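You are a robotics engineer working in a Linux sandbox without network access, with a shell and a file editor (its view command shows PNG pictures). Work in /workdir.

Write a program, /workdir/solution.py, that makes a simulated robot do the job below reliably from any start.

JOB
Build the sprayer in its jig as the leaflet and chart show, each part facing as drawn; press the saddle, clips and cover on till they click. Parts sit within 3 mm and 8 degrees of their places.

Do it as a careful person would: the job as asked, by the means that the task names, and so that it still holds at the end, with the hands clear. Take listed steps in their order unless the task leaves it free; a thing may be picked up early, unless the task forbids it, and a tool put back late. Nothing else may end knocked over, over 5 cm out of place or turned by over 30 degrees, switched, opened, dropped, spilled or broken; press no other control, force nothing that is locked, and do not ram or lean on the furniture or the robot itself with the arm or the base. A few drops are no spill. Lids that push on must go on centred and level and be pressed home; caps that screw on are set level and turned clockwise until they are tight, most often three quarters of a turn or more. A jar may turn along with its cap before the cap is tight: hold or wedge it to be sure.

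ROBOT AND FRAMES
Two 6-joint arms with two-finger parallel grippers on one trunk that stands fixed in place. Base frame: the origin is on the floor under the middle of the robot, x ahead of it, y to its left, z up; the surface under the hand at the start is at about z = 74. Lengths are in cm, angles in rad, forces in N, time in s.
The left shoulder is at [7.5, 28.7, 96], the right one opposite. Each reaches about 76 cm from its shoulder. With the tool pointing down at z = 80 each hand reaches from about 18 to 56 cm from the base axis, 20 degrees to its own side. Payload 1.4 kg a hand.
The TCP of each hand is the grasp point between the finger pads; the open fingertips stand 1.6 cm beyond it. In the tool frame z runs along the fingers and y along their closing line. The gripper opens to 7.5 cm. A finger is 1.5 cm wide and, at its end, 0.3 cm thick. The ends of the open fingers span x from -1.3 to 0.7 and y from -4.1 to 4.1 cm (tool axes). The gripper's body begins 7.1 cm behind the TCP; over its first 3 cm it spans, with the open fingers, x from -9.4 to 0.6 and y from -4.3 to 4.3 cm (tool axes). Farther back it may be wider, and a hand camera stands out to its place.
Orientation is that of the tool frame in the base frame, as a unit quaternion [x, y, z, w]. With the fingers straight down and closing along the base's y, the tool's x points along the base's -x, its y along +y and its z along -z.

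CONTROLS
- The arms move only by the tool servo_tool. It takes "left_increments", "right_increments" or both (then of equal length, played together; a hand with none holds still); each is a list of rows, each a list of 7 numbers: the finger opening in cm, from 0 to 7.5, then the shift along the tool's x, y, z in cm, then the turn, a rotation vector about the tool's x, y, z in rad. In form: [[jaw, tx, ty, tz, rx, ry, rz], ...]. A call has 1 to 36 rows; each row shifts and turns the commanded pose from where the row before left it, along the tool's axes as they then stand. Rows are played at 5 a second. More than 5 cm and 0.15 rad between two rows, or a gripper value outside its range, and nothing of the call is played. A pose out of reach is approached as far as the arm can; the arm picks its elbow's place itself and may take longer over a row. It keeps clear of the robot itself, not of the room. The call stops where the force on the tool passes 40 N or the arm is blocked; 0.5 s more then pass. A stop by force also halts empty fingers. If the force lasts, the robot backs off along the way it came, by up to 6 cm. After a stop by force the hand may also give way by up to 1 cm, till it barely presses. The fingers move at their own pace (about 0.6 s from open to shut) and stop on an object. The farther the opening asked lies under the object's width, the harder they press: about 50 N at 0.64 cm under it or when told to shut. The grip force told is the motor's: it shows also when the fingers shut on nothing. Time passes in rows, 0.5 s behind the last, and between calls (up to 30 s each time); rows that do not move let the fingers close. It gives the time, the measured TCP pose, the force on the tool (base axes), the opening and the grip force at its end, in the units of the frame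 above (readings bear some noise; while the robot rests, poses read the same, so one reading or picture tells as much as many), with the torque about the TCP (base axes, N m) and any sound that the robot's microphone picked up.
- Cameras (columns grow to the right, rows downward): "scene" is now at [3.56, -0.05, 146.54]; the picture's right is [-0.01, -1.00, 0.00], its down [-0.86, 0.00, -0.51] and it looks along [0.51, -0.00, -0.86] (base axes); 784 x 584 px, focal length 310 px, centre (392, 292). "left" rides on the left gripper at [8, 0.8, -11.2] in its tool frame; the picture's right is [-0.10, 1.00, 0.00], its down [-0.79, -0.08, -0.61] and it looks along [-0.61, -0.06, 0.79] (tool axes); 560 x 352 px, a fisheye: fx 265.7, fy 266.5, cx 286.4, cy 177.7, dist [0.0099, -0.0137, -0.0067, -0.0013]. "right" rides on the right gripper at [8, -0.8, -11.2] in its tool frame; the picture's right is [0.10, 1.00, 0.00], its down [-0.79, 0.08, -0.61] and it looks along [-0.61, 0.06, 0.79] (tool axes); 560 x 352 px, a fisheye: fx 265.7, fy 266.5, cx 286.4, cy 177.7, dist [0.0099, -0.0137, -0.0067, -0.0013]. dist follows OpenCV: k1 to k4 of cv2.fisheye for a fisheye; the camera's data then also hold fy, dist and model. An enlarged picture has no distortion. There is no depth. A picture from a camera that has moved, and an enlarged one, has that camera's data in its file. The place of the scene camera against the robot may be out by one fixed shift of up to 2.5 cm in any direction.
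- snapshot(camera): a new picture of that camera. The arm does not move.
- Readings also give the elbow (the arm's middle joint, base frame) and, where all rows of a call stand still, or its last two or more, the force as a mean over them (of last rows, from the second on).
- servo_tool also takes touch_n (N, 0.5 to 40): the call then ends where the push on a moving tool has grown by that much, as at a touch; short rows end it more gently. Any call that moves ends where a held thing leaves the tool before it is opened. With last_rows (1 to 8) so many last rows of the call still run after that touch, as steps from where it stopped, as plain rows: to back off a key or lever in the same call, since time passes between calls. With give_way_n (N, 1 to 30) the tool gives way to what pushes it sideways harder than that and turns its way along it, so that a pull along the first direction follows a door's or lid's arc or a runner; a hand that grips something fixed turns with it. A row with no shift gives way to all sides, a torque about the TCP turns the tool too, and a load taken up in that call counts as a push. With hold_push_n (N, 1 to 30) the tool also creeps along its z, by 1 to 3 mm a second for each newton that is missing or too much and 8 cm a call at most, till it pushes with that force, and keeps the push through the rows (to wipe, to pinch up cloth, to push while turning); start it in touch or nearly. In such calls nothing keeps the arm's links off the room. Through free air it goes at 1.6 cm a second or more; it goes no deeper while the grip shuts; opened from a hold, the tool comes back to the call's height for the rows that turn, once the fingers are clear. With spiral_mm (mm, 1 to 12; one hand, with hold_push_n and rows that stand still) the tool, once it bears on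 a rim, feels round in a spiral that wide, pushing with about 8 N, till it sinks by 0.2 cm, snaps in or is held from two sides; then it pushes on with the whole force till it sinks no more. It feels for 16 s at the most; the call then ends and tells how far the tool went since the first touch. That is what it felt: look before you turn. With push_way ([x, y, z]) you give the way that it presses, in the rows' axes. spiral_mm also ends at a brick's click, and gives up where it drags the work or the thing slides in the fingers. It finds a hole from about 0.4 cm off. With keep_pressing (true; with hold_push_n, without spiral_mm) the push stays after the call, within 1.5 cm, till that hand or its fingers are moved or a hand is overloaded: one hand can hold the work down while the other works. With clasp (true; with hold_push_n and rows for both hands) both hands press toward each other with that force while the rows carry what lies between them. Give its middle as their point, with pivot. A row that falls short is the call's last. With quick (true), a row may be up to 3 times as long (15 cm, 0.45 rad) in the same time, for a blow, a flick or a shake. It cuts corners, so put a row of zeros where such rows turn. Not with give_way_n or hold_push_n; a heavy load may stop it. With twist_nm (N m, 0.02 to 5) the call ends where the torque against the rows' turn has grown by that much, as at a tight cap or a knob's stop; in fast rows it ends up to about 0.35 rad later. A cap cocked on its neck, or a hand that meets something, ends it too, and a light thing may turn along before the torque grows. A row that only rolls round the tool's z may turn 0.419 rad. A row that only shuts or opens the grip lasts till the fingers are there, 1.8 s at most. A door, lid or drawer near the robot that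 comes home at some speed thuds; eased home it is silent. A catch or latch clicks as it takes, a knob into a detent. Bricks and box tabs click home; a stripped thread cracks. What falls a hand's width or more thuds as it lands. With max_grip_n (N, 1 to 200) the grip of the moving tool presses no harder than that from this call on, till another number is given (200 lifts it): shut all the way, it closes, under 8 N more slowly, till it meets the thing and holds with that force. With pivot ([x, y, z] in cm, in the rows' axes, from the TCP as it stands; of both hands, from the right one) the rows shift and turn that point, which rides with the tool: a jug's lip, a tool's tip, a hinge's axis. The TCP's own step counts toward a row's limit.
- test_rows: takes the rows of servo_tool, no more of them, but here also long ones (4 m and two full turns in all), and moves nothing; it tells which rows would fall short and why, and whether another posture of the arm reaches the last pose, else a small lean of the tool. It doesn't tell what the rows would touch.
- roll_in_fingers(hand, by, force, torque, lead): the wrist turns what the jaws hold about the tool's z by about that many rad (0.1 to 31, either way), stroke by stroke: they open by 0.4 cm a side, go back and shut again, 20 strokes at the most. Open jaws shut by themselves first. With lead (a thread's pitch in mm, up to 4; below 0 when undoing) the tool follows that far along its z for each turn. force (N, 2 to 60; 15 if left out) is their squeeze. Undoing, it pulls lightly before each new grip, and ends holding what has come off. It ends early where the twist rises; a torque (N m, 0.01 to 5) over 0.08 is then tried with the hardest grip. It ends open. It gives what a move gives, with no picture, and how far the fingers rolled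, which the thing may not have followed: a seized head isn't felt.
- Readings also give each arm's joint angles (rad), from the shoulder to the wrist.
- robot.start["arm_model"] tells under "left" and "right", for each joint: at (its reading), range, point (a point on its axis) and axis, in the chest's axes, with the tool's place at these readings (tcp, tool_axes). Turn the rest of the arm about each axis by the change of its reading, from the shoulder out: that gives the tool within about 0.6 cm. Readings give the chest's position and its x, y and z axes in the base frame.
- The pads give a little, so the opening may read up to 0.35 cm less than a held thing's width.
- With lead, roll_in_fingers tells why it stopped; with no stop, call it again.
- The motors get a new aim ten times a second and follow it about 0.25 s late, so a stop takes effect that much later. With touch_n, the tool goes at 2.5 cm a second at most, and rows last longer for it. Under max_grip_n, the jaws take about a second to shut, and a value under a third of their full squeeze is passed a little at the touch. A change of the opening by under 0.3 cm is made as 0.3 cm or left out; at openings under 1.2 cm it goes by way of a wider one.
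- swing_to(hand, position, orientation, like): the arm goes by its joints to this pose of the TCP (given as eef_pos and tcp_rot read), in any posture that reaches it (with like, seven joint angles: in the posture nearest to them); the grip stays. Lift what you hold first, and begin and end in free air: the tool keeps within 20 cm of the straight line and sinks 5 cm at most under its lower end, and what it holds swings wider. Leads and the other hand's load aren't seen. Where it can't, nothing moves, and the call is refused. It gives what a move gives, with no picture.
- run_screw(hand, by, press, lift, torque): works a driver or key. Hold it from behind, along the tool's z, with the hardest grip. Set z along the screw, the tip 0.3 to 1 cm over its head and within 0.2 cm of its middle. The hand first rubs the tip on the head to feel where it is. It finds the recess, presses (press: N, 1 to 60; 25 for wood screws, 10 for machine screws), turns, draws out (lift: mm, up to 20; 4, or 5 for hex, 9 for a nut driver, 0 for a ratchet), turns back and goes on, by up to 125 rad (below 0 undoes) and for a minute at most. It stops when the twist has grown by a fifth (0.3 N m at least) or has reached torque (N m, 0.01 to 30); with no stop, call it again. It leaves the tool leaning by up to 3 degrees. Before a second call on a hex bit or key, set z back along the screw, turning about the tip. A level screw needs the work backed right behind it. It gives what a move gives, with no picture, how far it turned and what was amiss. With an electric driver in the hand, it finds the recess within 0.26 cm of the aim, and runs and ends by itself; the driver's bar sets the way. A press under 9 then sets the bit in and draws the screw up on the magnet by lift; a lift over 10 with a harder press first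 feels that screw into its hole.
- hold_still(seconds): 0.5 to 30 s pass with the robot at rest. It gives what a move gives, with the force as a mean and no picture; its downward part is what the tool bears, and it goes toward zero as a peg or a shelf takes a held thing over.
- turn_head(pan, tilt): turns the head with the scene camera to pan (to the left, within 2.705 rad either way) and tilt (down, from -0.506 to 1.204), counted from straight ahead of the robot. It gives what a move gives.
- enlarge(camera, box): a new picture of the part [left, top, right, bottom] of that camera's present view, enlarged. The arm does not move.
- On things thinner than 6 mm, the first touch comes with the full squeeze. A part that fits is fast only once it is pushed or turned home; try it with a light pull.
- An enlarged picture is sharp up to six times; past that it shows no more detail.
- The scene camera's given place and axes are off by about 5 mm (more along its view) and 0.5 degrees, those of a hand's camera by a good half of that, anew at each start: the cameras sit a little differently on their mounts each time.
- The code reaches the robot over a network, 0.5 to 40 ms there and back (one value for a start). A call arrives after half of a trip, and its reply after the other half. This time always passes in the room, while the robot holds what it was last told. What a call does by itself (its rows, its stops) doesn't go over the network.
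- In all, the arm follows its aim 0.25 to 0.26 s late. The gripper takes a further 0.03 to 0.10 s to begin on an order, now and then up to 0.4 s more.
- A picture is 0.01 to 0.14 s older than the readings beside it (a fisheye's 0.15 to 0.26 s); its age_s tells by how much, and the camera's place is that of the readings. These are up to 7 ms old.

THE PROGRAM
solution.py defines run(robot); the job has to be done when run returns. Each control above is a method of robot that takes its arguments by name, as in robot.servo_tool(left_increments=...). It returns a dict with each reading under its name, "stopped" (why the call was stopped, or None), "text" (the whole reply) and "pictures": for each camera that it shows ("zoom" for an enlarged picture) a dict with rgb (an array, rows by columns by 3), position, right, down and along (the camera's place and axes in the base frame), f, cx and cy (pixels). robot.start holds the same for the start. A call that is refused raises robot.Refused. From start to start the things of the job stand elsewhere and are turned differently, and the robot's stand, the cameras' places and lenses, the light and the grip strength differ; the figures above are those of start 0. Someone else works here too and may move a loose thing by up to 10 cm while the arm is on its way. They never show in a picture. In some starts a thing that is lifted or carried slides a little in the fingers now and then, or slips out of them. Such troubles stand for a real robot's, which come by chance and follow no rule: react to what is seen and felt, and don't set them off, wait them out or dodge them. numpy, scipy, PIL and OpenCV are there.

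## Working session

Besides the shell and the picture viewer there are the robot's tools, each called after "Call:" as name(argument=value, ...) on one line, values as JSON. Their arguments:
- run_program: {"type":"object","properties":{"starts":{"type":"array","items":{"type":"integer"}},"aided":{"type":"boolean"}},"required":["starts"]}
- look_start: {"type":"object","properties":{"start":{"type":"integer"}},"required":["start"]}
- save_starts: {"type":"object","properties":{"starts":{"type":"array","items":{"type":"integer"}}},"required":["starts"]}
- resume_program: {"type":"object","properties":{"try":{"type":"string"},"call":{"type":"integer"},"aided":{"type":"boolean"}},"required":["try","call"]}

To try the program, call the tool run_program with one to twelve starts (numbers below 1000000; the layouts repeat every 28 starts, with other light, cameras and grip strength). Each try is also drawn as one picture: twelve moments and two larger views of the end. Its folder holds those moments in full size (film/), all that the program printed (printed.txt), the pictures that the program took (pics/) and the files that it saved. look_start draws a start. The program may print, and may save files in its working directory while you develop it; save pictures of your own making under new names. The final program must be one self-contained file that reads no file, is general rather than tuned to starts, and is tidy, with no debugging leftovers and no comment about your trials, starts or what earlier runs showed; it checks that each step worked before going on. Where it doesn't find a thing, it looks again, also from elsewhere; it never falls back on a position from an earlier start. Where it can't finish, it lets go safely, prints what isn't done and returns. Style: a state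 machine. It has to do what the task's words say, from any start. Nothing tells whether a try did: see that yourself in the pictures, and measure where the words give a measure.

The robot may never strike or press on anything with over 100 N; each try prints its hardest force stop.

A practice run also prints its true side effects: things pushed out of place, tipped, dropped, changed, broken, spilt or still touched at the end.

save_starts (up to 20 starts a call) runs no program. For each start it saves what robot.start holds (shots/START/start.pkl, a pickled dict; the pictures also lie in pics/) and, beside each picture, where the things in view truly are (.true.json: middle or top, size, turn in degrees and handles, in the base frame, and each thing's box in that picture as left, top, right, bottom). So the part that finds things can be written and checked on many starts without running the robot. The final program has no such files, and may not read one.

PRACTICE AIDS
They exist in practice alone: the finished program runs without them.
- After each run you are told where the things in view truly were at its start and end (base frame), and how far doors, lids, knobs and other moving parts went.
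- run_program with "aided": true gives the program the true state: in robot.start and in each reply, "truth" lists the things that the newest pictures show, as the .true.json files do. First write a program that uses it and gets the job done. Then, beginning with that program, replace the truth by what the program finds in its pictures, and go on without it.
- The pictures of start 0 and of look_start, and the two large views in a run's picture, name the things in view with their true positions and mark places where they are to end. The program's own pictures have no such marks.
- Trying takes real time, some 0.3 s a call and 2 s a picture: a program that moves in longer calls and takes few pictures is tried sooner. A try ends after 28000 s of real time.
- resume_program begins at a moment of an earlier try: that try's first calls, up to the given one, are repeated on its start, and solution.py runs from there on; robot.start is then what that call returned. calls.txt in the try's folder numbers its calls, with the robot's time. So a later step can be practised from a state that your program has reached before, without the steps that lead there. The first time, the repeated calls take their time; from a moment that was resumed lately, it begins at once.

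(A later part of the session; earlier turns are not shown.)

```bash
cd /workdir; cat src/h_plan.py
```

```text
# ---------------------------------------------------------------- ways to hold a part

Grips = namedtuple('Grips', 'T width cost')
TIP, WIDE_OPEN = FINGER[0, 0], 7.5
FINGER_CORNERS = np.array([(x, share * outer, z, share) for z, back, front, _, outer in FINGER[:4]
                           for x in (back, front) for share in (0, 1)])


def patch_points(patches):
    grids = [np.meshgrid(*(np.linspace(lo, hi, 1 + round((hi - lo) / 0.14)) for lo, hi in patch)) for patch in patches]
    return np.vstack([np.stack(grid, -1).reshape(-1, 2) for grid in grids])


@functools.cache
def skin_points(solid):
    """Points along all edges of a solid."""
    step = 0.5 if solid.radius > 8 else 0.25
    counts = 2 + (np.linalg.norm(solid.edges[:, 1] - solid.edges[:, 0], axis=1) / step).astype(int)
    points = np.vstack([np.linspace(a, b, n) for (a, b), n in zip(solid.edges, counts)])
    return points[np.unique(np.rint(1.5 * points / step), axis=0, return_index=True)[1]]


def under_finger(x, z, grow):
    """Whether points lie within a finger's outline, grown by so much."""
    return (z < TIP + grow) & (x < finger_at(z, 2) + grow) & (x > finger_at(z, 1) - 1.3 * grow)


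def finger_places(kind, face, own, weight, width):
    """Good places (x, z, cost) of the TCP on a face; all points are given along the tool's axes."""
    step = 0.8 if kind.large else 0.35
    sideways = np.arange(math.floor(face[:, 0].min() / step), face[:, 0].max() / step + 1.5) * step
    depths = np.arange(face[:, 2].min() + 0.26, min(face[:, 2].max() + 0.8, face[:, 2].min() + 5.5), 0.2) - TIP
    x0, z0 = (a.reshape(-1, 1) for a in np.meshgrid(sideways, depths))
    x, z = face[:, 0] - x0, face[:, 2] - z0
    touch, sure = under_finger(x, z, 0) & (z > -1), under_finger(x, z, -0.22) & (z > -1)
    count = np.maximum(touch.sum(1), 1)
    middle = touch @ face[:, ::2] / count[:, None]
    size = np.sqrt(np.maximum(touch @ (face[:, ::2] ** 2).sum(1) / count - (middle ** 2).sum(1), 1e-4))
    lever = np.linalg.norm(middle - weight[::2], axis=1)
    cost = (0.35 / size + 1.2 * (1 - sure.sum(1) / count) ** 2 + 0.25 * np.abs(middle[:, 1] - z0[:, 0] - 1.0)
            + (0.12 * (lever + abs(weight[1])) if kind.large else 0.5 * lever))
    cost += 0.6 * (width < 0.3) * np.maximum(0, 2.2 - x.max(1))
    rows = np.flatnonzero((sure.sum(1) > 1) & (size > 0.17))
    aside = np.abs(own[:, 1]) - width / 2
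    near = (aside > 0.03) & (aside < 3.2)
    x, z = own[near, 0] - x0[rows], own[near, 2] - z0[rows]
    beside = aside[near] < finger_at(z, 4) + 0.55
    cost[rows] += 1.0 * (under_finger(x, z, 0.5) & beside).any(1)
    rows = rows[~(under_finger(x, z, 0.28) & beside).any(1)]
    rows = rows[np.argsort(cost[rows])]
    rows = rows[cost[rows] < cost[rows].min(initial=9) + 1.6]
    return [(x0[k, 0], z0[k, 0], cost[k]) for depth in depths for k in rows[z0[rows, 0] == depth][:4]]


@functools.cache
def grips_of(kind):
    """Tool poses in the part's frame that hold it, their widths, and a cost that is low for firm ones."""
    found = []
    for pad, flip, pitch in itertools.product(kind.pads, (1, -1), np.arange(48) * np.pi / 24):
        u, v = np.delete(np.eye(3), pad.axis, 0)
        y, z = flip * np.eye(3)[pad.axis], math.cos(pitch) * u + math.sin(pitch) * v
        if kind.large and z[2] > -0.6:
            continue
        rot, width = np.c_[np.cross(y, z), y, z], pad.span[1] - pad.span[0]
        centre = np.eye(3)[pad.axis] * sum(pad.span) / 2
        points = patch_points(pad.patches) @ [u, v] + centre, skin_points(kind.body), kind.weight_at
        by_edges = kind.thin and width > 1
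        for x, depth, cost in finger_places(kind, *((p - centre) @ rot for p in points), width):
            found.append((pose(rot, centre + rot @ (x, 0, depth)), width, cost + 2.5 * by_edges))
    return Grips(*map(np.array, zip(*found)))


def finger_cloud(width, spare, points=FINGER_POINTS):
    """Points over the room that both fingers need to open from a width by so much a side."""
    y = width / 2 + points[:, 1] + spare * points[:, 3]
    return np.vstack([np.c_[points[:, 0], way * y, points[:, 2]] for way in (-1, 1)])


def crowding(relief, points, levels):
    """For each set of points: infinite where the first margin isn't kept, else a cost for the others."""
    cost = np.where(relief.sunk(points, levels[0][0]) > -levels[0][1], np.inf, 0)
    rows = np.flatnonzero(cost == 0)
    for margin, weight in levels[1:]:
        cost[rows] += weight * np.clip(relief.sunk(points[rows], margin) / margin + 1, 0, 1)
    return cost


def in_chunks(rows):
    return np.array_split(rows, 1 + len(rows) // 1000)


def posture_cost(side, tools, relief):
    """How awkward tool poses are for an arm: its reach, its joints' ends, its camera's view, room for its body."""
    q, slack = inverse(side, tools)
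    margin = np.minimum(q - JOINT_LO, JOINT_HI - (0, 0, 0, 0.12, 0, 0) - q).min(-1)
    camera_height = tools[:, 2, :3] @ camera_mount(side)[:3, 3]
    cost = (np.where((slack > 0.7) & (margin > 0.09), 0, np.inf) + 0.45 * np.maximum(0, 3.2 - slack) ** 2
            + 12 * np.maximum(0, 0.35 - margin) ** 2 + 1.5 * (1 + tools[:, 2, 2]) + 3 * tools[:, 2, 1] ** 2
            + 0.2 * np.maximum(0, 6.5 - camera_height) + 0.06 * np.maximum(0, -side * tools[:, 1, 3] - 8))
    for rows in in_chunks(np.flatnonzero(np.isfinite(cost))):
        cost[rows] += crowding(relief, apply(tools[rows], BODY_POINTS[side]), [(0.5, 0.4), (1.5, 1.2)])
    return cost


def finger_cost(tools, widths, spare, relief, points=FINGER_POINTS):
    """How crowded the fingers are in these tool poses."""
    cost = np.zeros(len(tools))
    for width in np.unique(widths):
        rows = np.flatnonzero(widths == width)
        cost[rows] = crowding(relief, apply(tools[rows], finger_cloud(width, spare, FINGER_CORNERS[:8])), [(0, 0.05)])
        for chunk in in_chunks(rows[cost[rows] == 0]):
            cloud = apply(tools[chunk], finger_cloud(width, spare, points))
            cost[chunk] = crowding(relief, cloud, [(0, 0.05), (0.2, 2.0), (0.5, 0.6)])
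    return cost


# ---------------------------------------------------------------- planning a part's way to its seat

Move = namedtuple('Move', 'side grip width target stop cost rough', defaults=[False])
ARMS = (1, -1)
PICK_SPARE, RELEASE_SPARE, PRESS_GAP = 0.4, 0.22, 0.45
REGRIP_COST, GOOD_ENOUGH = 3.0, 7.0
LEAN, SWEEP = 10 * DEG, 7.0


def least(values, groups, count):
    """The least of the values in each numbered group, along the last axis."""
    out = np.full(values.shape[:-1] + (count,), np.inf)
    for row, source in zip(out.reshape(-1, count), values.reshape(len(out.reshape(-1, count)), -1)):
        np.minimum.at(row, groups, source)
    return out


class Place:
    """Poses of a part that would all do, each at an extra cost, and the wanted grips that come from above."""

    def __init__(self, kind, poses, extras=0.0, wanted=True):
        grips, ups = grips_of(kind), poses[:, 2, :3].T
        fit = (grips.T[:, :3, 2] @ ups < -0.55) & (np.abs(grips.T[:, :3, 1] @ ups) < 0.72)
        self.grip, self.variant = np.nonzero(fit & np.reshape(wanted, (-1, 1)))
        self.poses, self.count = poses, len(grips.T)
        self.tools, self.widths = poses[self.variant] @ grips.T[self.grip], grips.width[self.grip]
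        self.entries = np.tile(np.broadcast_to(extras, len(poses))[self.variant], (2, 1))

    def rate(self, relief, spare):
        """The cost of holding the part here, by arm and grip."""
        self.entries += [posture_cost(side, self.tools, relief) for side in ARMS]
        rows = np.flatnonzero(np.isfinite(self.entries).any(0))
        self.entries[:, rows] += finger_cost(self.tools[rows], self.widths[rows], spare, relief)
        return least(self.entries, self.grip, self.count)

    def pose_for(self, arm, grip):
        rows = np.flatnonzero(self.grip == grip)
        return self.poses[self.variant[rows[self.entries[arm, rows].argmin()]]]


class Stand(Place):
    """A way to lie on a level surface, to be tried quickly at many stations; like grips are tried as one."""

    def __init__(self, kind, poses, extras, spare):
        super().__init__(kind, poses, extras)
        self.extras = extras
        room = finger_cost(shifted(self.tools, TABLE_Z * EZ), self.widths, spare, Relief(), FINGER_CORNERS)
        rows = np.flatnonzero(np.isfinite(room))
        self.grip, self.own = self.grip[rows], self.entries[0, rows] + room[rows]
        looks = np.rint(np.c_[self.tools[rows, :3, 1] * 9, self.tools[rows, :3, 2] * 12, self.tools[rows, :2, 3] / 3])
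        _, first, self.group = np.unique(looks, axis=0, return_index=True, return_inverse=True)
        self.tools, self.group = self.tools[rows[first]], self.group.ravel()
        self.variant = self.widths = self.entries = None

    def postures(self, arm, groups, stations, relief):
        tools = (stations[:, None] @ self.tools[groups]).reshape(-1, 4, 4)
        return posture_cost(ARMS[arm], tools, relief).reshape(len(stations), len(groups))

    def by_station(self, grip_costs, stations, relief):
        """The least cost at each station, given what each arm and grip costs elsewhere."""
        best = np.full(len(stations), np.inf)
        for arm, costs in enumerate(least(self.own + grip_costs[:, self.grip], self.group, len(self.tools))):
            groups = np.flatnonzero(np.isfinite(costs))
            groups = groups[np.argsort(costs[groups])[:200]]
            best = np.minimum(best, (self.postures(arm, groups, stations, relief) + costs[groups]).min(1, initial=np.inf))
        return best

    def by_grip(self, station_costs, stations, relief):
        """The least cost of each arm and grip, given what each station costs afterwards."""
        rows = np.argsort(station_costs)[:80]
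        groups = np.arange(len(self.tools))
        costs = np.array([(self.postures(arm, groups, stations[rows], relief) + station_costs[rows, None]).min(0, initial=np.inf)
                          for arm in (0, 1)])
        return least(self.own + costs[:, self.group], self.grip, self.count)


@functools.lru_cache(2)
def stands_of(kind):
    """For each steady way to lie: how the part may be put down so, and how taken up."""
    stands = []
    for lie in kind.lies:
        rest = kind.lying(lie)
        corners, weight = apply(rest, kind.solid.corners), apply(rest, kind.weight_at)
        foot = cv2.convexHull(corners[corners[:, 2] < 0.03, :2].astype(np.float32))
        footing = cv2.pointPolygonTest(foot, tuple(weight[:2].tolist()), True) / weight[2]
        rolls = kind.round_axis is not None and abs(lie[2, kind.round_axis]) < 0.5
        if footing > 0.25 or rolls or kind.large:
            leans = [np.eye(3)] + [spin(axis, way * 0.2) for axis in (0, 1) for way in (-1, 1)
                                   if footing > 0.5 and kind.round_axis is None and not kind.large]
            put = np.concatenate([kind.lying(lean @ lie) @ kind.twins for lean in leans])
            extras = np.repeat([0.0] + [1.2] * (len(leans) - 1), len(kind.twins)) + 1.0 * (footing < 0.4 and not rolls)
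            stands.append((Stand(kind, put, extras, PICK_SPARE), Stand(kind, rest @ kind.twins, 0.0, PICK_SPARE)))
    return [(put, take) for put, take in stands if len(put.tools) and len(take.tools)]


def stations_for(kind, bench, relief, parking):
    """Frames on free level spots, turned every way; for parking, away from the jig."""
    step = 4.0 if kind.large else 1.0
    spots = np.stack(np.meshgrid(np.arange(24, 62, step), np.arange(-50, 50, step), TABLE_Z), -1).reshape(-1, 3)
    turns = pose(rz(np.arange(24) * np.pi / 12))
    if kind.large:
        stations = (pose(at=spots)[:, None] @ turns).reshape(-1, 4, 4)
        feet = apply(stations, skin_points(kind.solid)[::12])
        free = (relief.under(feet, 1.5).max(1) < TABLE_Z + 0.1) & (bench.on_table(feet).min(1) > 1)
        return stations[free][::1 + free.sum() // 400]
    radius = round(kind.reach + 1.2, 1)
    spots[:, 2] = relief.under(spots, radius)
    free = (spots[:, 2] - relief.under(spots, -radius) < 0.1) & (spots[:, 2] < TABLE_Z + 1.1)
    free &= bench.on_table(spots) > radius + 1.5
    if parking:
        free &= (np.abs(apply(inv(bench.jig), spots)[:, :2]) > (11.3 + radius, 13.1 + radius)).any(1)
    spots = spots[free]
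    merit = (sum(2.0 * (relief.under(spots, radius + more) < spots[:, 2] + 1.1) for more in (1.5, 3.0))
             - 0.12 * np.abs(spots[:, 0] - 38) - 0.04 * np.abs(spots[:, 1]))
    chosen = []
    for spot in spots[np.argsort(-merit)]:
        if len(chosen) < 10 and all(norm(spot - other) > 8 for other in chosen):
            chosen.append(spot)
    return (pose(at=np.reshape(chosen, (-1, 1, 3))) @ turns).reshape(-1, 4, 4)


def seat_place(part, bench):
    """Where the hand may let go of a part: in its seat, or a little above it."""
    kind, seat = part.kind, bench.seat(part)
    rises = [0.0] if kind.large else [0.0, 0.15, 0.3, 0.45, 0.6][:5 if kind is JET else 4 if kind.snaps else 3]
    poses = np.concatenate([shifted(seat, rise * EZ) @ kind.twins for rise in rises])
    return Place(kind, poses, np.repeat(5 * np.array(rises), len(kind.twins)))


def leaning_poses(kind, jig):
    """Poses in which a board leans with one end on a block of the jig, facing either way."""
    poses, height = [], kind.body.hi[2]
    for (_, face, way, span), facing in itertools.product(BLOCKS[:2], (0, np.pi)):
        gap = 0.1 + (min(BLOCK_HEIGHT, 2 * height) - height) * LEAN
        rot = rx(way * LEAN) @ rz(facing + np.pi / 2 * (kind is CHARGER))
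        poses.append(jig @ pose(rot, (span[0] + 0.8 - kind.body.hi.max(), face + way * (BLOCK_THICKNESS + gap), height)))
    return poses


def plan_move(part, bench, start, before=(), aside=False):
    """The next move of a part toward its seat, by way of free spots if need be; None if there is none.

    start is what it costs to take the part, by arm and grip. With aside, the part is not seated by this move.
    With before, these parts are to be built in first, and the part only gets out of their way.
    """
    kind, grips = part.kind, grips_of(part.kind)
    now = bench.relief([part])
    later = bench.relief([part, *before], before) if before else now
    if not np.isfinite(start).any():
        return None

    def cheapest(place, costs, stop):
        arm, grip = np.unravel_index((start + costs).argmin(), start.shape)
        total = start[arm, grip] + costs[arm, grip]
        if np.isfinite(total):
            return [Move(ARMS[arm], grips.T[grip], grips.width[grip], place.pose_for(arm, grip), stop, total)]
        return []

    seat = seat_place(part, bench)
    onward = direct = seat.rate(later, RELEASE_SPARE) + 3.0 * (kind.thin & (grips.width > 1))
    moves = [] if before or aside else cheapest(seat, onward, 'seat')
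    if moves and moves[0].cost < GOOD_ENOUGH:
        return moves[0]
    for T in leaning_poses(kind, bench.jig) if kind.thin and not before else ():
        block = Place(kind, T[None])
        holding = block.rate(now, PICK_SPARE)
        costs = holding + (holding + grips.cost + direct).min() + REGRIP_COST
        moves += cheapest(block, costs, 'block')
        onward = np.minimum(onward, costs)
    both = bench.relief([part], before) if before else now
    stations = stations_for(kind, bench, both, bool(before))
    for _ in range(3 if len(stations) and not (kind.thin and aside) else 0):
        onward = onward + grips.cost + REGRIP_COST
        ahead = [(put, take, take.by_station(onward, stations, later)) for put, take in stands_of(kind)]
        ahead = [entry for entry in ahead if np.isfinite(entry[2]).any()]
        trials = []
        for put, take, rest in ahead:
            rows = np.flatnonzero(np.isfinite(rest))
            totals = put.by_station(start, stations[rows], now) + rest[rows]
            trials += [(total, stations[k], put, take) for total, k in zip(totals, rows) if np.isfinite(total)]
        tried = []
        for total, station, put, take in sorted(trials, key=lambda trial: trial[0]):
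            if len(tried) > 11 or total > min([move.cost for move in moves], default=np.inf) - 0.3:
                break
            if sum(norm(station[:3, 3] - other[:3, 3]) < 1 for other in tried) < 3:
                tried.append(station)
                leaving = Place(kind, station @ take.poses, wanted=np.isfinite(onward).any(0))
                arriving = Place(kind, station @ put.poses, put.extras, np.isfinite(start).any(0))
                rest = (leaving.rate(later, PICK_SPARE) + onward).min()
                moves += cheapest(arriving, arriving.rate(now, PICK_SPARE) + rest, 'table')
        if moves or not ahead:
            break
        onward = np.min([put.by_grip(rest, stations, later) for put, _, rest in ahead], 0)
    return min(moves, key=lambda move: move.cost, default=None)


def unlike(A, B):
    """How far poses are from others, with a radian counted as 2 cm."""
    change = inv(A) @ B
    angle = np.arccos(np.clip((np.trace(change[..., :3, :3], axis1=-2, axis2=-1) - 1) / 2, -1, 1))
    return np.linalg.norm(change[..., :3, 3], axis=-1) + 2 * angle


def grip_gaps(kind, grip):
    """How unlike this grip each known one is, for each twin of the part."""
    return unlike(grips_of(kind).T, (kind.twins @ grip)[:, None])


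def pick_costs(part, relief):
    """The ways to take a loose part where it lies, and their cost by arm and grip."""
    source = Place(part.kind, part.T @ part.kind.twins)
    return source, source.rate(relief, PICK_SPARE) + grips_of(part.kind).cost


def must_move_early(part, bench, before):
    """Whether a part lies where the shell is to go, or will be hard to get at once those before it are built in."""
    room = Relief([(SHELL.solid, bench.seat(bench.shell))])
    if (room.under(apply(part.T, part.solid.corners), 2.5) > TABLE_Z + 0.1).any():
        return True
    if room.under(part.T[:3, 3], 16) < TABLE_Z + 0.1:
        return False
    later = pick_costs(part, bench.relief([part, *before], before))[1].min()
    return later > 5 and later >= pick_costs(part, bench.relief([part]))[1].min() + 1.5


def plan_fetch(part, bench, before):
    """A move that takes a part across its middle, however it is turned, and sets it down on a free spot."""
    kind, relief = part.kind, bench.relief([part])
    corners = apply(part.T, kind.body.corners)
    foot = np.r_[part.middle()[:2], corners[:, 2].min()]
    heights = np.arange(0.1, max(0.15, np.ptp(corners[:, 2]) - 0.5), 0.15)
    yaw, tilt, height = (a.ravel() for a in np.meshgrid(np.arange(48) * np.pi / 24, np.arange(-21, 58, 3) * DEG, heights))
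    rots = rz(yaw) @ ry(-tilt) @ DOWN
    tips = rots @ (FINGER[0, 1], 0, TIP)
    tips[:, 2] = np.minimum(tips[:, 2], rots[:, 2] @ (FINGER[0, 2], 0, TIP))
    spans = (corners - foot) @ rots[:, :, 1].T
    widths = np.round(np.ptp(spans, axis=0) + 0.2, 1)
    tools = pose(rots, foot + height[:, None] * EZ - tips + rots[:, :, 1] * (spans.max(0) + spans.min(0))[:, None] / 2)
    axis = np.abs(part.T[2, :3]).argmin() if kind.round_axis is None else kind.round_axis
    skew = np.arcsin(np.abs(rots[:, :, 1] @ part.T[:3, axis]).clip(0, 1))
    own = (8 * np.minimum(skew, np.pi / 2 - skew) ** 2 + 1.5 * height + np.where(widths < WIDE_OPEN - 0.3, 0, np.inf)
           + finger_cost(tools, widths, PICK_SPARE, relief))
    stations = stations_for(kind, bench, bench.relief([part], before), True)
    targets, moves = stations @ shifted(part.T, -foot), []
    for side in ARMS if len(stations) else ():
        costs = own + posture_cost(side, tools, relief)
        for other, grip in part.failures:
            costs += 2.0 * (other == side) * np.clip(1.5 - unlike(tools, part.T @ grip), 0, 1)
        for k in np.argsort(costs)[:min(12, np.isfinite(costs).sum())]:
            grip = inv(part.T) @ tools[k]
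            there = (posture_cost(side, targets @ grip, relief) + np.linspace(0, 2, len(targets))
                     + finger_cost(targets @ grip, widths[[k] * len(targets)], PICK_SPARE, relief))
            moves.append(Move(side, grip, widths[k], targets[there.argmin()], 'table', costs[k] + there.min(), True))
    return min((move for move in moves if np.isfinite(move.cost)), key=lambda move: move.cost, default=None)


def plan_pick(part, bench, before):
    """The pose in which a loose part is taken and its next move; grips like those that failed are avoided."""
    kind, grips = part.kind, grips_of(part.kind)
    source, start = pick_costs(part, bench.relief([part]))
    for side, grip in part.failures:
        start[ARMS.index(side)] += 2.0 * np.clip(1.5 - grip_gaps(kind, grip).min(0), 0, 1)
    move = plan_move(part, bench, start, before)
    if move is None:
        return part.T, None if kind.large else plan_fetch(part, bench, before)
    return source.pose_for(ARMS.index(move.side), np.abs(grips.T - move.grip).sum((1, 2)).argmin()), move


def plan_put_down(part, bench, side, grip):
    """A move that lays aside a part that is already held, and the twin of the part that it is meant for."""
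    gaps = grip_gaps(part.kind, grip)
    start = np.full((2, gaps.shape[1]), np.inf)
    start[ARMS.index(side)] = np.where(gaps.min(0) < gaps.min() + 0.6, 10 * gaps.min(0), np.inf)
    move = plan_move(part, bench, start, aside=True)
    return move and part.kind.nearest_twin(inv(grip), inv(move.grip)), move


# ---------------------------------------------------------------- postures for looking, pressing and sweeping

def tool_turns(side, point):
    """Many ways to turn a hand that works at a point, with its fingers more or less down."""
    heading = math.atan2(*(point - shoulder(side))[1::-1])
    tilt, roll, yaw = (a.ravel() * DEG for a in np.meshgrid(np.arange(-30, 61, 5), (-20, 0, 20), np.arange(-105, 106, 15)))
    return rz(heading) @ ry(-tilt) @ rx(roll) @ rz(yaw) @ DOWN


def plan_view(point, relief, distance, sides, earlier=(), facing=np.zeros(3)):
    """An arm and a pose from which its camera looks freely down at a point.

    The line of sight is unlike the earlier ones, and shows a face that has the normal facing.
    """
    options = []
    for side in sides:
        rots, mount = tool_turns(side, point), camera_mount(side)
        rays = rots @ mount[:3, :3] @ unit((0, -0.2, 1))
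        eyes = point - distance * rays
        tools = pose(rots, eyes - rots @ mount[:3, 3])
        line = point - rays[:, None] * np.arange(1.5, 9, 0.3)[:, None]
        cost = posture_cost(side, tools, relief) + 5 * rays[:, 2] + 4 * np.clip(relief.sunk(line, 0.3) + 0.5, 0, 1.5)
        cost += crowding(relief, apply(tools, finger_cloud(4, 0, FINGER_CORNERS)), [(1.2, 1.5)])
        cost += sum(7 * np.clip(1 - np.linalg.norm(rays - ray, axis=1) / 0.9, 0, 1) for ray in earlier)
        cost -= 6 * np.minimum(np.abs(rays @ facing), 0.6)
        options.append((cost.min() + 1.5 * (side != sides[0]), side, tools[cost.argmin()]))
    cost, side, tool = min(options, key=lambda option: option[0])
    return (side, tool) if np.isfinite(cost) else None


def plan_press(point, relief, across, tried):
    """An arm and a pose in which its fingertips stand on a point and pressing twists its wrist least.

    Tips that bear on both sides of the point, in the direction across, are preferred, and so are poses unlike those tried.
    """
    options, tips = [], finger_cloud(PRESS_GAP, 0, FINGER_CORNERS[:4])
    yaw, tilt = (a.ravel() * DEG for a in np.meshgrid(np.arange(0, 360, 15), np.arange(-30, 46, 5)))
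    for side in ARMS:
        rots = np.concatenate([tool_turns(side, point), rz(yaw) @ ry(-tilt) @ DOWN])
        corners = tips @ np.swapaxes(rots, 1, 2)
        bearing = np.exp(-(corners[..., 2:] - corners[..., 2:].min(1, keepdims=True)) / 0.08)
        bearing /= bearing.sum(1, keepdims=True)
        offsets = (corners * bearing).sum(1)
        stance = np.sqrt((((corners - offsets[:, None]) @ across) ** 2 * bearing[..., 0]).sum(1))
        offsets[:, 2] = corners[..., 2].min(1)
        tools = pose(rots, point - offsets)
        _, joints, axes = chain(side, inverse(side, tools)[0])
        levers = np.linalg.norm(np.cross(axes, point - joints)[:, 3:, 2], axis=1)
        cost = (posture_cost(side, tools, relief) + 0.25 * levers - 10 * np.minimum(stance, 0.35)
                + finger_cost(shifted(tools, 0.3 * EZ), np.full(len(tools), PRESS_GAP), 0, relief))
        for hand, tool in tried:
            cost += 4 * (hand == side) * np.exp(-((tools - tool)[:, :3] ** 2).sum((1, 2)) / 1.5)
        options.append((cost.min(), side, tools[cost.argmin()]))
    cost, side, tool = min(options, key=lambda option: option[0])
    return (side, tool) if np.isfinite(cost) else None


def plan_sweep(part, bench):
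    """An arm and the two poses between which its fingertips sweep a part that no grip reaches to a better place."""
    relief, around, middle = bench.relief(), bench.relief([part]), part.middle()
    corners, fingers = apply(part.T, part.solid.corners), finger_cloud(PRESS_GAP, 0)
    options = [(np.inf, None)]
    for side, way in itertools.product(ARMS, rz(np.arange(24) * np.pi / 12)[:, :, 0]):
        path = np.linspace(0, SWEEP, 13)[:, None] * way
        if around.sunk(corners + path[:, None], -0.4).max() > 0.4 or bench.on_table(middle + path[-1]) < 2:
            continue
        rots = tool_turns(side, middle)
        afterwards = 0.5 * norm(middle + path[-1] - shoulder(side)) + 0.5 * around.sunk(corners + path[-1], 1.5)
        for behind in np.arange(0, part.kind.reach + 0.6, 0.5):
            tools = pose(rots, middle - behind * way - TIP * rots[:, :, 2])
            tools = tools[inverse(side, shifted(tools, 2 * EZ))[1] > 0]
            lift = np.maximum(0, relief.sunk(apply(tools, fingers), 0.1))
            tools = shifted(tools, lift[:, None] * EZ)
            cost = afterwards + 2 * lift + posture_cost(side, tools, relief)
            cost += 5 * np.maximum(0, tools[:, 2, 3] + TIP * tools[:, 2, 2] - corners[:, 2].max() + 0.5)
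            for k in np.argsort(cost)[:min(3, np.isfinite(cost).sum())]:
                swept = shifted(tools[k], path)
                if around.sunk(apply(swept, fingers), 0.1).max() < 0:
                    options.append((cost[k] + posture_cost(side, swept, around).mean(), (side, swept[0], swept[-1])))
    return min(options, key=lambda option: option[0])[1]
```

```bash
cd /workdir; cat dev/lib.py dev/t_find.py dev/t_16c.py dev/brief.sh; sed -n 1,60p dev/ov2.py; grep -n "PUMP" src/e_models.py
```

```text
import glob as _g
for _f in sorted(_g.glob('/workdir/src/[a-z]_*.py')):
    exec(compile(open(_f).read(),_f,'exec'))
from util import load,save,sheet,runpics
import json,pickle,time
np.set_printoptions(precision=3,suppress=True,linewidth=170)
def draw(view,things,k=1,col=(255,0,0),img=None,gain=1):
    im=cv2.resize(np.clip(view.raw*np.float32(view.gain)*gain,0,255).astype(np.uint8),None,fx=k,fy=k,interpolation=cv2.INTER_CUBIC) if img is None else img
    for s,T in things:
        e=visible_edges(s,T,view,step=2.5/k,most=9000)
        for p in e.pixels:
            u,v=np.round((p+.5)*k-.5).astype(int)
            if 0<=u<im.shape[1] and 0<=v<im.shape[0]: im[v,u]=col
    return im
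def bundle(build,par,free,obs,reaches=(.3,.2,.12,.08,.05,.04),psig=.3,verbose=True,others=None):
    """obs: list of [view,T,info,Tmean]; refines poses and model parameters"""
    p0=dict(par);free=list(free);m=len(free)
    for reach in reaches:
        S=build(par);dE=np.stack([(build({**par,k:par[k]+1e-3}).edges-S.edges)/1e-3 for k in free]) if m else np.zeros((0,)+S.edges.shape)
        sets=[]
        for o in obs:
            v,T=o[0],o[1];e=visible_edges(S,T,v,step=3,most=2500)
            if len(e.pixels)<5: sets.append(None);continue
            piv=apply(T,S.middle);J=edge_jacobian(v,e,piv)
            d=dE[:,e.index,0]*(1-e.along[:,None])+dE[:,e.index,1]*e.along[:,None]
            Jp=np.einsum('knj,nj->nk',d@T[:3,:3].T,J[:,:3])
            px=max(3,reach*v.scale(e.points.mean(0)))
            sets.append((e,np.c_[J,Jp],px,piv,*edge_evidence(v,e,px)))
        n=6*len(obs)+m;x=np.zeros(n)
        for share in (.6,.5,.42,.35,.3,.27,.27):
            H=np.eye(n)*1e-6;g=np.zeros(n);sc=[]
            H[n-m:,n-m:]+=np.eye(m)/psig**2;g[n-m:]-=np.array([par[k]-p0[k] for k in free])/psig**2
            for i,s in enumerate(sets):
                if s is None: sc.append(0);continue
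                e,J,px,piv,pl,st=s;ix=np.r_[6*i:6*i+6,n-m:n];sg=max(.8,share*px)
                su,of,tot=matched(pl,st,J@x[ix],sg);w=e.weights*su/(4*sg*sg)
                H[np.ix_(ix,ix)]+=J.T@(w[:,None]*J);g[ix]+=J.T@(w*of)
                H[6*i:6*i+6,6*i:6*i+6]+=obs[i][2];g[6*i:6*i+6]-=obs[i][2]@twist_between(obs[i][3],obs[i][1],piv)
                sc.append(e.weights@np.minimum(1,1.6*matched(pl,st,J@x[ix],1.3)[2])/e.weights.sum())
            x=np.linalg.solve(H,g)
        for i,s in enumerate(sets):
            if s: obs[i][1]=moved(obs[i][1],x[6*i:6*i+6],s[3])
        for k,dx in zip(free,x[n-m:]): par[k]+=dx
    sd=np.sqrt(np.diag(np.linalg.inv(H)))[n-m:]
    if verbose:
        print('scores',np.round(sc,2));print(', '.join('%s=%.3f%s'%(k,par[k],'' if s<.02 else '(%.2f)'%s) for k,s in zip(free,sd)))
    return par
def autogain(rgb):
    c=cv2.blur(rgb,(5,5))[::4,::4].reshape(-1,3).astype(np.float32)/255
    u,v=chroma(c);m=(v-u>.4)&(v-u<1.0)&(np.abs(u+v)<.3)
    if m.sum()<50: return np.ones(3)
    return np.ones(3)*np.clip(.3/np.median(c[m].mean(1)),.6,1.5)
def V(f):
    return View.of(load(f))
def calls(run):
    """recorded calls of a run; pictures get their file name"""
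    import os
    d=f'/workdir/runs/{run}';L=[];f=open(d+'/calls.pkl','rb')
    while True:
        try:L.append(pickle.load(f))
        except EOFError:break
    fs=sorted((f for f in _g.glob(d+'/pics/*.png') if '/000_' not in f),key=lambda f:int(f.split('/')[-1].split('_')[0]))
    if L[0][2]['t']>0: fs=fs[len(fs)-sum(len(r.get('pictures',{})) for _,_,r,_ in L[1:]):]
    fs=iter(fs)
    for n,(name,k,r,tag) in enumerate(L):
        for c,p in r.get('pictures',{}).items(): p['file']=next(fs,None) if n else f'{d}/pics/000_{c}.png'
    return L
def pic(p):
    from PIL import Image
    return dict(p,rgb=np.array(Image.open(p['file']).convert('RGB')))
def Q(r,h): return np.array(r[h+'_joint angles'])[[0,1,3,4,5,6]]
def mosaic_view(run,k=0):
    L=calls(runname(run));truth={}
    for n,a,r,t in [c for c in L[1:] if c[0]=='enlarge' and c[1]['camera']=='scene'][8*k:8*k+8]:
        for x in r.get('truth') or []: truth[x['name'],tuple(x['centre'])]=x
    return scene_of(run,k),list(truth.values())
import glob
def runname(a): return glob.glob('/workdir/runs/%s*'%a)[0].split('/')[-1]
def fits(run):
    f=open('/workdir/runs/%s/fits.pkl'%runname(run),'rb');L=[]
    while True:
        try:L.append(pickle.load(f))
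        except EOFError:return L
class Recorder: pass
_tm=time;_pk=pickle
exec(open('/workdir/dev/notes.py').read())
def note(*a): print('   ',*map(_fmt,a))
def state(run,n):
    fs=sorted(_g.glob('/workdir/runs/%s/states/*.pkl'%runname(run)))
    return load_state([f for f in fs if int(f[-9:-4])<=n][-1],None)[0]
def offs(run): return int(open('/workdir/runs/%s/log.txt'%runname(run)).read().split()[0])
_C={}
def view_of(run,n,what=None):
    """the view of a logged fit, and its record"""
    run=runname(run)
    if run not in _C:_C[run]=calls(run),fits(run)
    L,F=_C[run];f=[f for f in F if f[0]==n and what in(None,f[1])][0]
    v=View.of(pic(L[n-offs(run)][2]['pictures']['zoom']));v.T=f[6];v.others=[(TABLE,pose()),(hand_solid(max(f[10],0)),f[9])]
    return v,f
def scene_of(run,k=0):
    L=calls(runname(run));tiles=[r['pictures']['zoom'] for n,a,r,t in L[1:] if n=='enlarge' and a['camera']=='scene'][8*k:8*k+8];tiles=[pic(t) for t in tiles]
    v=View.of(dict(tiles[0],rgb=np.vstack([np.hstack([t['rgb'] for t in tiles[:4]]),np.hstack([t['rgb'] for t in tiles[4:8]])])))
    v.T=View.of(pic([r['pictures']['scene'] for n,a,r,t in L[1:] if n=='snapshot'][k])).T
    return v
class Replay:
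    """a robot that gives the recorded replies in their order"""
    class Refused(Exception): pass
    def __init__(s,run):
        s.L=calls(runname(run));s.n=0;s.start=s._r(0);s.t=0;s.truth={}
    def _r(s,n):
        r=dict(s.L[n][2]);r['pictures']={c:pic(p) for c,p in r.get('pictures',{}).items()};return r
    def __getattr__(s,name):
        def g(**k):
            s.n+=1;assert s.L[s.n][0]==name,(s.n,name,s.L[s.n][0]);return s._r(s.n)
        return g
import sys;sys.path.insert(0,'/workdir/dev')
from lib import *
def compare(b,truth,v=None):
    ims=[];D=[];out=[]
    for p in b.parts:
        tr=[x for x in truth if x['name'] in p.name]
        if p.T is None or not tr: out.append((p.name,None,'' if tr else 'no truth'));continue
        c=p.middle();x=min(tr,key=lambda x:norm(c-x['centre']));D.append(c-x['centre'])
        R=p.T[:3,:3];yaw=math.atan2(R[1,0],R[0,0])/DEG-90;tilt=math.acos(np.clip(R[2,2],-1,1))/DEG
        if p.kind.round_axis is None:
            dy=(yaw-x['yaw']+180)%360-180
            if len(p.kind.twins)==2: dy=(dy+90)%180-90
            bad=abs(tilt-x['tilt'])>6 or (abs(dy)>6 and x['tilt']<60)
        else:
            a=R[:,p.kind.round_axis];yaw=math.atan2(a[1],a[0])/DEG-(180 if p.kind.round_axis else 90);dy=(yaw-x['yaw']+180)%360-180
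            if len(p.kind.twins)==48: dy=(dy+90)%180-90
            bad=abs(dy)>6
        out.append((p.name,D[-1],'dyaw %.0f tilt %.0f/%d'%(dy,tilt,x['tilt']) if bad else ''))
    m=np.median(D,0);print('  offset',m,end=' ')
    for n,d,s in out:
        if d is None or s or norm(d-m)>.6: print('|',n,None if d is None else (d-m).round(1),s,end=' ')
    print()
if __name__=='__main__':
  for run in sys.argv[1:]:
    v,truth=mosaic_view(run);b=Bench();t=time.time();b.find_jig(v);b.survey(v);print(run,round(time.time()-t),end='')
    pickle.dump((b.jig,b.boards,b.top,b.walls,[p.T for p in b.parts]),open('/tmp/bench_%s.pkl'%run.split('start')[1],'wb'))
    compare(b,truth)
from lib import *
for run in ('033_start16','033_start44','025_start16'):
  b=state(run,45).bench
  for k in (0,1)[:2-(run[:3]=='025')]:
    v=scene_of(run,k);v.T=b.jig@b.scene_camera if b.scene_camera is not None else v.T
    b2=state(run,60).bench;v.others=[t for t in b2.backdrop([b2.parts[1]])]
    for low in (.2,.1):
        SHADES['cream']=(low,9)
        pts=spots(v.whole(10.5),PUMP.paint,lambda p:np.linalg.norm(p[:,:2]-(73.2,4.8),axis=1)<3)
        print(run,k,low,pts.round(1).tolist(),[round(sight(PUMP,v,p,b2.ground(),0.05).quality,2) for p in pts[:2]],b2.on_table(pts))
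#!/bin/bash
# brief.sh RUN from-pattern to-pattern
awk "/$2/{p=1} /$3/{if(p&&n++>0)exit} p" /workdir/runs/${1/_/_start}/log.txt | grep -E "^    [LR] w|TRUTH|CHECK|FINAL|inserted|STOPPED|NO PLAN|SLID|survey|(mend|press|pinch|let_go|lay_aside|recover|search) [a-z ]*$" | grep -vE "${4:-xxxx}" | sed -E 's/ real=[0-9]+//; s/ +/ /g; s/\b0\.([0-9])/.\1/g' | cut -c1-125
import sys,glob,cv2,numpy as np
from util import sheet
cols=int(sys.argv[1]);k=int(sys.argv[2]);crop=float(sys.argv[3]);ims=[];lab=[]
for a in sys.argv[4:]:
    r,n,w=a.split(':')
    for f in sorted(glob.glob('/workdir/runs/%s/ov/%05d_%s*'%(r.replace('_','_start'),int(n),w)))[-1:]:
        im=cv2.imread(f)[...,::-1];h,w_=im.shape[:2];c=int(h*(1-crop)/2);d=int(w_*(1-crop)/2)
        ims.append(cv2.resize(im[c:h-c,d:w_-d],(k,k*(h-2*c)//(w_-2*d)),interpolation=cv2.INTER_AREA));lab.append(a)
sheet(ims,cols,labels=lab)
255:PUMP = Kind([box((-1.29, 1.29), (-0.78, 1.75), (-1.3, 1.3), 'black', bevel=0.15),
305:LEAFLET = [('lower shell', SHELL), ('water pump', PUMP), ('pump motor', MOTOR), ('inlet valve', VALVE),
```

```bash
cd /workdir; sed -n 150,367p src/e_models.py
```

```text
            spans = [sorted(place[axis] + way * np.array([gap, gap + 0.25])), about(place[1 - axis], length)]
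            pieces.append(box(spans[axis], spans[1 - axis], (0, height), 'grey'))
    return Solid(pieces)


def arch(axis, outer, inner, half_height, paint):
    """A clip or saddle whose legs stand apart along the axis and thicken toward the feet."""
    bar, top = half_height - 0.25, inner + 0.25
    legs = [[(way * top, bar), (way * outer, -half_height), (way * (inner + 0.12), -half_height),
             (way * inner, 0.2 - half_height), (way * inner, bar)] for way in (-1, 1)]
    return ([prism(rectangle((-top, top), (bar, half_height)), 1 - axis, -0.595, 0.595, paint, 0.05)]
            + [prism(leg, 1 - axis, -0.595, 0.595, paint) for leg in legs])


def banded(radius, axis, levels, paints):
    return [rod(radius, axis, lo, hi, paint, bevel=0.06 * (lo == levels[0] or hi == levels[-1]))
            for lo, hi, paint in zip(levels, levels[1:], paints)]


Pad = namedtuple('Pad', 'axis span patches')


def pad(axis, half_width, *patches):
    """Two opposite faces that the fingers may hold, with their patches in the other two coordinates."""
    return Pad(axis, (-half_width, half_width), patches)


class Kind:
    """What is known of a sort of part: its shape, where to hold it, its symmetry and how it can lie."""

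    def __init__(self, pieces, paint, pads, entry, round_axis=None, two_way=False, snaps=False,
                 weight_at=(0, 0, 0), press_at=(), solid_pieces=0):
        self.solid = pieces if isinstance(pieces, Solid) else Solid(pieces)
        self.paint, self.pads, self.entry = PAINT[paint], pads, entry
        self.round_axis, self.snaps = round_axis, snaps
        self.weight_at = np.array(weight_at, float)
        self.press_at = press_at or [(0, 0, self.solid.hi[2])]
        self.reach = np.linalg.norm(self.solid.corners, axis=1).max()
        self.large, self.thin = bool(self.reach > 8), bool(min(self.solid.hi - self.solid.lo) < 0.55)
        self.flat_axis = np.argmin(self.solid.hi - self.solid.lo)
        self.body = Solid(pieces[:solid_pieces]) if solid_pieces else self.solid
        rolls = np.eye(3)[None] if round_axis is None else spin(round_axis, np.arange(24) * np.pi / 12)
        self.twins = pose(np.concatenate([rolls, rolls @ rz(np.pi)]) if two_way else rolls)
        downs = []
        for down in (-EZ,) if self.large else (-EZ, EZ, -EX, EX, -EY, EY):
            if not any((self.twins[:, :3, :3] @ down @ other > 0.99).any() for other in downs):
                downs.append(down)
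        self.lies = [aligning(down, -EZ) for down in downs]

    def lying(self, rot, at=(0, 0, 0)):
        """The pose with this turn in which the part's lowest corner is as high as the point."""
        return pose(rot, at - EZ * (self.solid.corners @ rot[2]).min())

    @functools.cache
    def ways_to_lie(self):
        """All poses on a level surface that look different, in steps of 15 degrees."""
        poses = []
        for lie, yaw in itertools.product(self.lies, np.arange(24) * np.pi / 12):
            T = self.lying(rz(yaw) @ lie)
            looks = (T @ self.twins)[:, :3, :3]
            if all((looks * other[:3, :3]).sum((1, 2)).max() < 2.99 for other in poses):
                poses.append(T)
        return poses

    def nearest_twin(self, T, other):
        """The pose that looks like T and is turned least from the other."""
        twins = T @ self.twins
        T = twins[(twins[:, :3, :3] * other[:3, :3]).sum((1, 2)).argmax()]
        if self.round_axis is None:
            return T
        axis = self.round_axis
        return pose(aligning(other[:3, axis], T[:3, axis]) @ other[:3, :3], T[:3, 3])

    def apart(self, T, other):
        """Distance and angle between two poses of the part."""
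        T = self.nearest_twin(T, other)
        return norm(T[:3, 3] - other[:3, 3]), norm(rotvec(T @ inv(other)))

    def levelled(self, T):
        """The nearest pose in which the part lies on a face, and the angle to it."""
        if self.round_axis is None:
            ups = np.vstack([T[:3, :3].T, -T[:3, :3].T])
        else:
            axis = T[:3, self.round_axis]
            ups = unit([axis, -axis, EZ - axis * axis[2]])
        up = ups[ups[:, 2].argmax()]
        return pose(aligning(up, EZ) @ T[:3, :3], T[:3, 3]), angle_between(up, EZ)


def square(u, v):
    return (-u, u), (-v, v)


def arch_pads(axis, outer, inner, half_height):
    top = inner + 0.25
    legs = [(sorted((way * inner, way * (top + outer) / 2)), (-half_height, half_height)) for way in (-1, 1)]
    return [pad(axis, outer, ((-0.6, 0.6), (-half_height, half_height - 0.2))),
            pad(1 - axis, 0.6, ((-top, top), (half_height - 0.25, half_height)), *legs)]


def handle_pads(z):
    return [Pad(1, (0.19, 1.70), [((-6.3, 0.4), z)]), Pad(1, (5.70, 9.31), [((-6.3, 0.4), z)]),
            Pad(0, (-9.25, -7.23), [((2.6, 4.8), z)])]


PUMP = Kind([box((-1.29, 1.29), (-0.78, 1.75), (-1.3, 1.3), 'black', bevel=0.15),
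             box((-1.29, 1.29), (-1.75, -0.78), (-1.3, 1.3), 'cream', bevel=0.15),
             rod(0.3, 1, -2.29, -1.75, 'cream', (0, -0.11), bevel=0.04, sides=16),
             box((-0.19, 0.19), (0.465, 1.465), (1.3, 1.305), 'white'),
             prism([(-0.64, 0.465), (0.64, 0.465), (0, -0.4)], 2, 1.3, 1.305, 'white')],
            'black', [pad(1, 1.75, square(1.15, 1.15)), pad(0, 1.3, square(1.6, 1.15)),
                      pad(2, 1.3, square(1.15, 1.6))], entry=1.11)
MOTOR = Kind(banded(1.35, 1, (-2.1, 1.46, 2.1), ('silver', 'red'))
             + [rod(0.35, 1, -2.77, -2.1, 'brass', bevel=0.04, sides=16)],
             'red', [pad(0, 1.35, square(2.0, 0)), pad(1, 2.1, square(1.2, 0.5), square(0.5, 1.2), square(0.9, 0.9))],
             entry=0.91, round_axis=1)
VALVE = Kind([box((-0.9, 0.9), (-1.1, 1.1), (-1.05, 1.05), 'green', bevel=0.13),
              rod(0.35, 0, -2.42, -0.9, 'green', (0, -0.05), bevel=0.05, sides=16)],
             'green', [pad(1, 1.1, square(0.8, 0.95)), pad(0, 0.9, square(1.0, 0.95)), pad(2, 1.05, square(0.8, 1.0))],
             entry=0.71)
FILTER = Kind(banded(0.9, 1, (-1.6, -1.41, -1.11, 1.11, 1.41, 1.6), ('orange', 'white') * 2 + ('orange',)),
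              'orange', [pad(0, 0.9, square(1.5, 0)), pad(1, 1.6, square(0.8, 0.3), square(0.3, 0.8), square(0.6, 0.6))],
              entry=0.45, round_axis=1, two_way=True)
JET = Kind([rod(0.8, 1, -0.8, 0.8, 'brass', bevel=0.11), prism(circle(0.79), 1, -0.805, 0.805, 'olive', sharp=False),
            Piece(ring(circle(0.42, sides=16), 1, -0.8), ring(circle(0.2, sides=16), 1, -1.1), 'black')],
           'brass', [pad(0, 0.8, square(0.75, 0)), Pad(1, (-1.1, 0.8), [square(0.2, 0.2)])], entry=0.36, round_axis=1)
LAMP = Kind([box((-1.7, 1.7), (-0.08, 0.08), (-1.6, 1.6), 'navy')]
            + [box(about(0.8 * math.cos(a), 0.18), (-0.28, -0.08), about(1.09 * math.sin(a), 0.18), 'cream', bevel=0.02)
               for a in np.arange(6) * np.pi / 3],
            'navy', [pad(1, 0.08, square(1.7, 1.6)), pad(0, 1.7, square(0, 1.6))], entry=1.5, solid_pieces=1)
SWITCH = Kind([box((-0.31, 0.31), (-1.4, 1.4), (-1.02, 1.02), 'black', bevel=0.06),
               box((-0.21, 0.21), (-0.3, 0.3), (1.02, 1.28), 'red', bevel=0.05)],
              'black', [pad(0, 0.31, square(1.35, 1.0)), pad(1, 1.4, square(0.25, 1.0))], entry=0.71, two_way=True)
CELL = Kind(banded(0.9, 0, (-3.25, 2.0, 3.13, 3.25), ('purple', 'red', 'purple'))
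            + [prism(circle(0.78, sides=12), 0, -3.255, 3.255, 'any', sharp=False)],
            'purple', [pad(1, 0.9, square(3.1, 0)), pad(0, 3.25, square(0.8, 0.3), square(0.3, 0.8), square(0.6, 0.6))],
            entry=0.3, round_axis=0)
CHARGER = Kind([box((-0.08, 0.08), (-2, 2), (-1.3, 1.3), 'red'),
                box((-0.39, -0.08), (-0.45, 0.45), (0.02, 0.77), 'silver', bevel=0.03),
                box((-0.22, -0.08), (0.81, 1.2), (0.28, 0.74), 'black')],
               'red', [pad(0, 0.08, square(2.0, 1.3)), pad(1, 2.0, square(0, 1.3))], entry=1.25)
CONTROL = Kind([box((-3.5, 3.5), (-0.08, 0.08), (-1.3, 1.3), 'green'),
                box((0.61, 1.81), (0.08, 0.3), (-0.16, 0.86), 'black', bevel=0.02),
                box((-1.36, -0.67), (0.08, 0.34), (-0.12, 0.52), 'silver', bevel=0.03),
                box((-2.38, -1.88), (0.08, 0.355), (-0.15, 0.49), 'cream', bevel=0.02)],
               'green', [pad(1, 0.08, square(3.5, 1.3)), pad(0, 3.5, square(0, 1.3))], entry=1.25)
CLIP = Kind(arch(1, 1.36, 0.945, 0.84, 'teal'), 'teal', arch_pads(1, 1.36, 0.945, 0.84),
            entry=0.4, two_way=True, snaps=True, weight_at=(0, 0, 0.2))
SADDLE = Kind(arch(0, 1.81, 1.4, 1.01, 'yellow'), 'yellow', arch_pads(0, 1.81, 1.4, 1.01),
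              entry=0.41, two_way=True, snaps=True, weight_at=(0, 0, 0.3))
ARCHES = CLIP, SADDLE
SHELL = Kind(shell_solid(), 'grey', handle_pads((-1.6, 0)), entry=2.1, weight_at=(3.0, 1.7, -1.0))
COVER = Kind(cover_solid(), 'white', handle_pads((0, 1.68)), entry=1.17, snaps=True, weight_at=(3.0, 1.7, 1.3),
             press_at=[(2.0, 1.0, 1.94), (BARREL, -6.0, 2.53), (BARREL, 6.0, 2.75), (-8.2, 4.0, 1.94)])

LEAFLET = [('lower shell', SHELL), ('water pump', PUMP), ('pump motor', MOTOR), ('inlet valve', VALVE),
           ('inline filter', FILTER), ('brass jet', JET), ('lamp board', LAMP), ('trigger switch', SWITCH),
           ('battery cell', CELL), ('charging board', CHARGER), ('control board', CONTROL),
           ('far cell clip', CLIP), ('near cell clip', CLIP), ('motor saddle', SADDLE), ('vented cover', COVER)]

TABLE = Solid([box((-100, 200), (-200, 200), (TABLE_Z - 4, TABLE_Z), 'table', sharp=False)])
JIG = jig_solid()
KITTING_BOARDS = {
    1: kitting_board([(0, (2.6, 8.05), 1.12, 1.45, 0.5), (0, (2.6, -8.5), 0.82, 1.1, 0.4),
                      (0, (-2.6, -3.0), 0.75, 0.56, 0.4)], [(1, (-2.6, 2.5), 1.45)]),
    -1: kitting_board([(1, (0, 9.8), 0.82, 2.3, 0.4), (0, (2.6, -8.5), 0.38, 1.0, 0.8)],
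                      [(1, (0, 4.6), 3.2), (0, (2.6, -1.5), 1.7)])}
SLOTS = {LAMP: (1, (-2.6, 2.5, 1.6)), CONTROL: (-1, (0, 4.6, 1.3)), CHARGER: (-1, (2.6, -1.5, 1.3))}

# ---------------------------------------------------------------- shape of a hand, in the tool's frame

# Cross sections of a finger: z, back and front edge in x, inner and outer face from the jaw line.
FINGER = np.array([(1.58, -0.58, 0.56, 0.0, 0.23), (-1.2, -3.1, 0.58, 0.03, 0.68), (-3.6, -5.35, 0.6, 0.12, 1.62),
                   (-4.5, -6.5, 0.6, 0.15, 2.0), (-5.3, -9.4, 0.6, 0.2, 2.3), (-7.1, -9.4, 0.6, 0.2, 2.5)])


def finger_at(z, column):
    return np.interp(z, FINGER[::-1, 0], FINGER[::-1, column])


def hand_solid(gap):
    pieces = []
    for way in (-1, 1):
        rings = [[(x, way * (gap / 2 + y), z) for x, y in rectangle((back, front), (inner, outer))]
                 for z, back, front, inner, outer in FINGER]
        pieces += [Piece(a, b, 'hand', bevel=0.06, sharp=a[0][2] > -2) for a, b in zip(rings, rings[1:])]
    return Solid(pieces + [box((-9.4, 0.7), (-4.6, 4.6), (-10, -6.7), 'hand', sharp=False)])


def camera_mount(side):
    right, along = unit([-0.098 * side, 0.995, 0]), unit([-0.609, -0.06 * side, 0.791])
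    return pose(np.stack([right, np.cross(along, right), along], 1), (8, 0.8 * side, -11.18))


def finger_points():
    """Points over the front part of one finger: x, y from the jaw line, z, and y as a share of its thickness."""
    points = []
    for z in np.r_[np.arange(1.6, 0, -0.15), np.arange(0, -4.6, -0.35)]:
        back, front, outer = finger_at(z, 1) - 0.03, finger_at(z, 2) + 0.04, finger_at(z, 4) + 0.04
        across = np.linspace(back, front, 2 + int((front - back) / (0.15 if z > 1.5 else 0.45 if z > -1 else 0.9)))
        points += [(x, outer, z, 1) for x in across]
        points += [(x, share * outer, z, share) for x in (across if z > 1.5 else (back, front))
                   for share in ((0, 0.25, 0.5, 0.75) if z > 1.5 else (0, 0.35, 0.7) if z > 0 else (0, 0.5))]
    return np.array(points)


def body_points(side):
    """Points round the gripper's body, the wrist and the camera."""
    palm = [(x, y, z) for x in np.linspace(-9.4, 0.6, 5) for y in np.linspace(-4.5, 4.5, 5) for z in (-7.0, -9.5)
            if z > -8 or abs(y) > 4 or x in (-9.4, 0.6)]
    heels = [(x, y, z) for x, z in ((-9.4, -5.3), (-7.5, -4.8)) for y in np.linspace(-3.5, 3.5, 5)]
    wrist = [(x, y, z) for z, radius in ((-13, 3.2), (-18, 5.0), (-23, 5.0)) for x, y in circle(radius, (-4.4, 0), 6)]
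    cube = apply(camera_mount(side), list(itertools.product((-1.4, 1.4), (-1.4, 1.4), (-2.9, 0))))
    return np.vstack([palm, heels, wrist, cube, [(x, 0.4 * side, -12.5) for x in (2, 5)]])


FINGER_POINTS = finger_points()
BODY_POINTS = {side: body_points(side) for side in (1, -1)}
```

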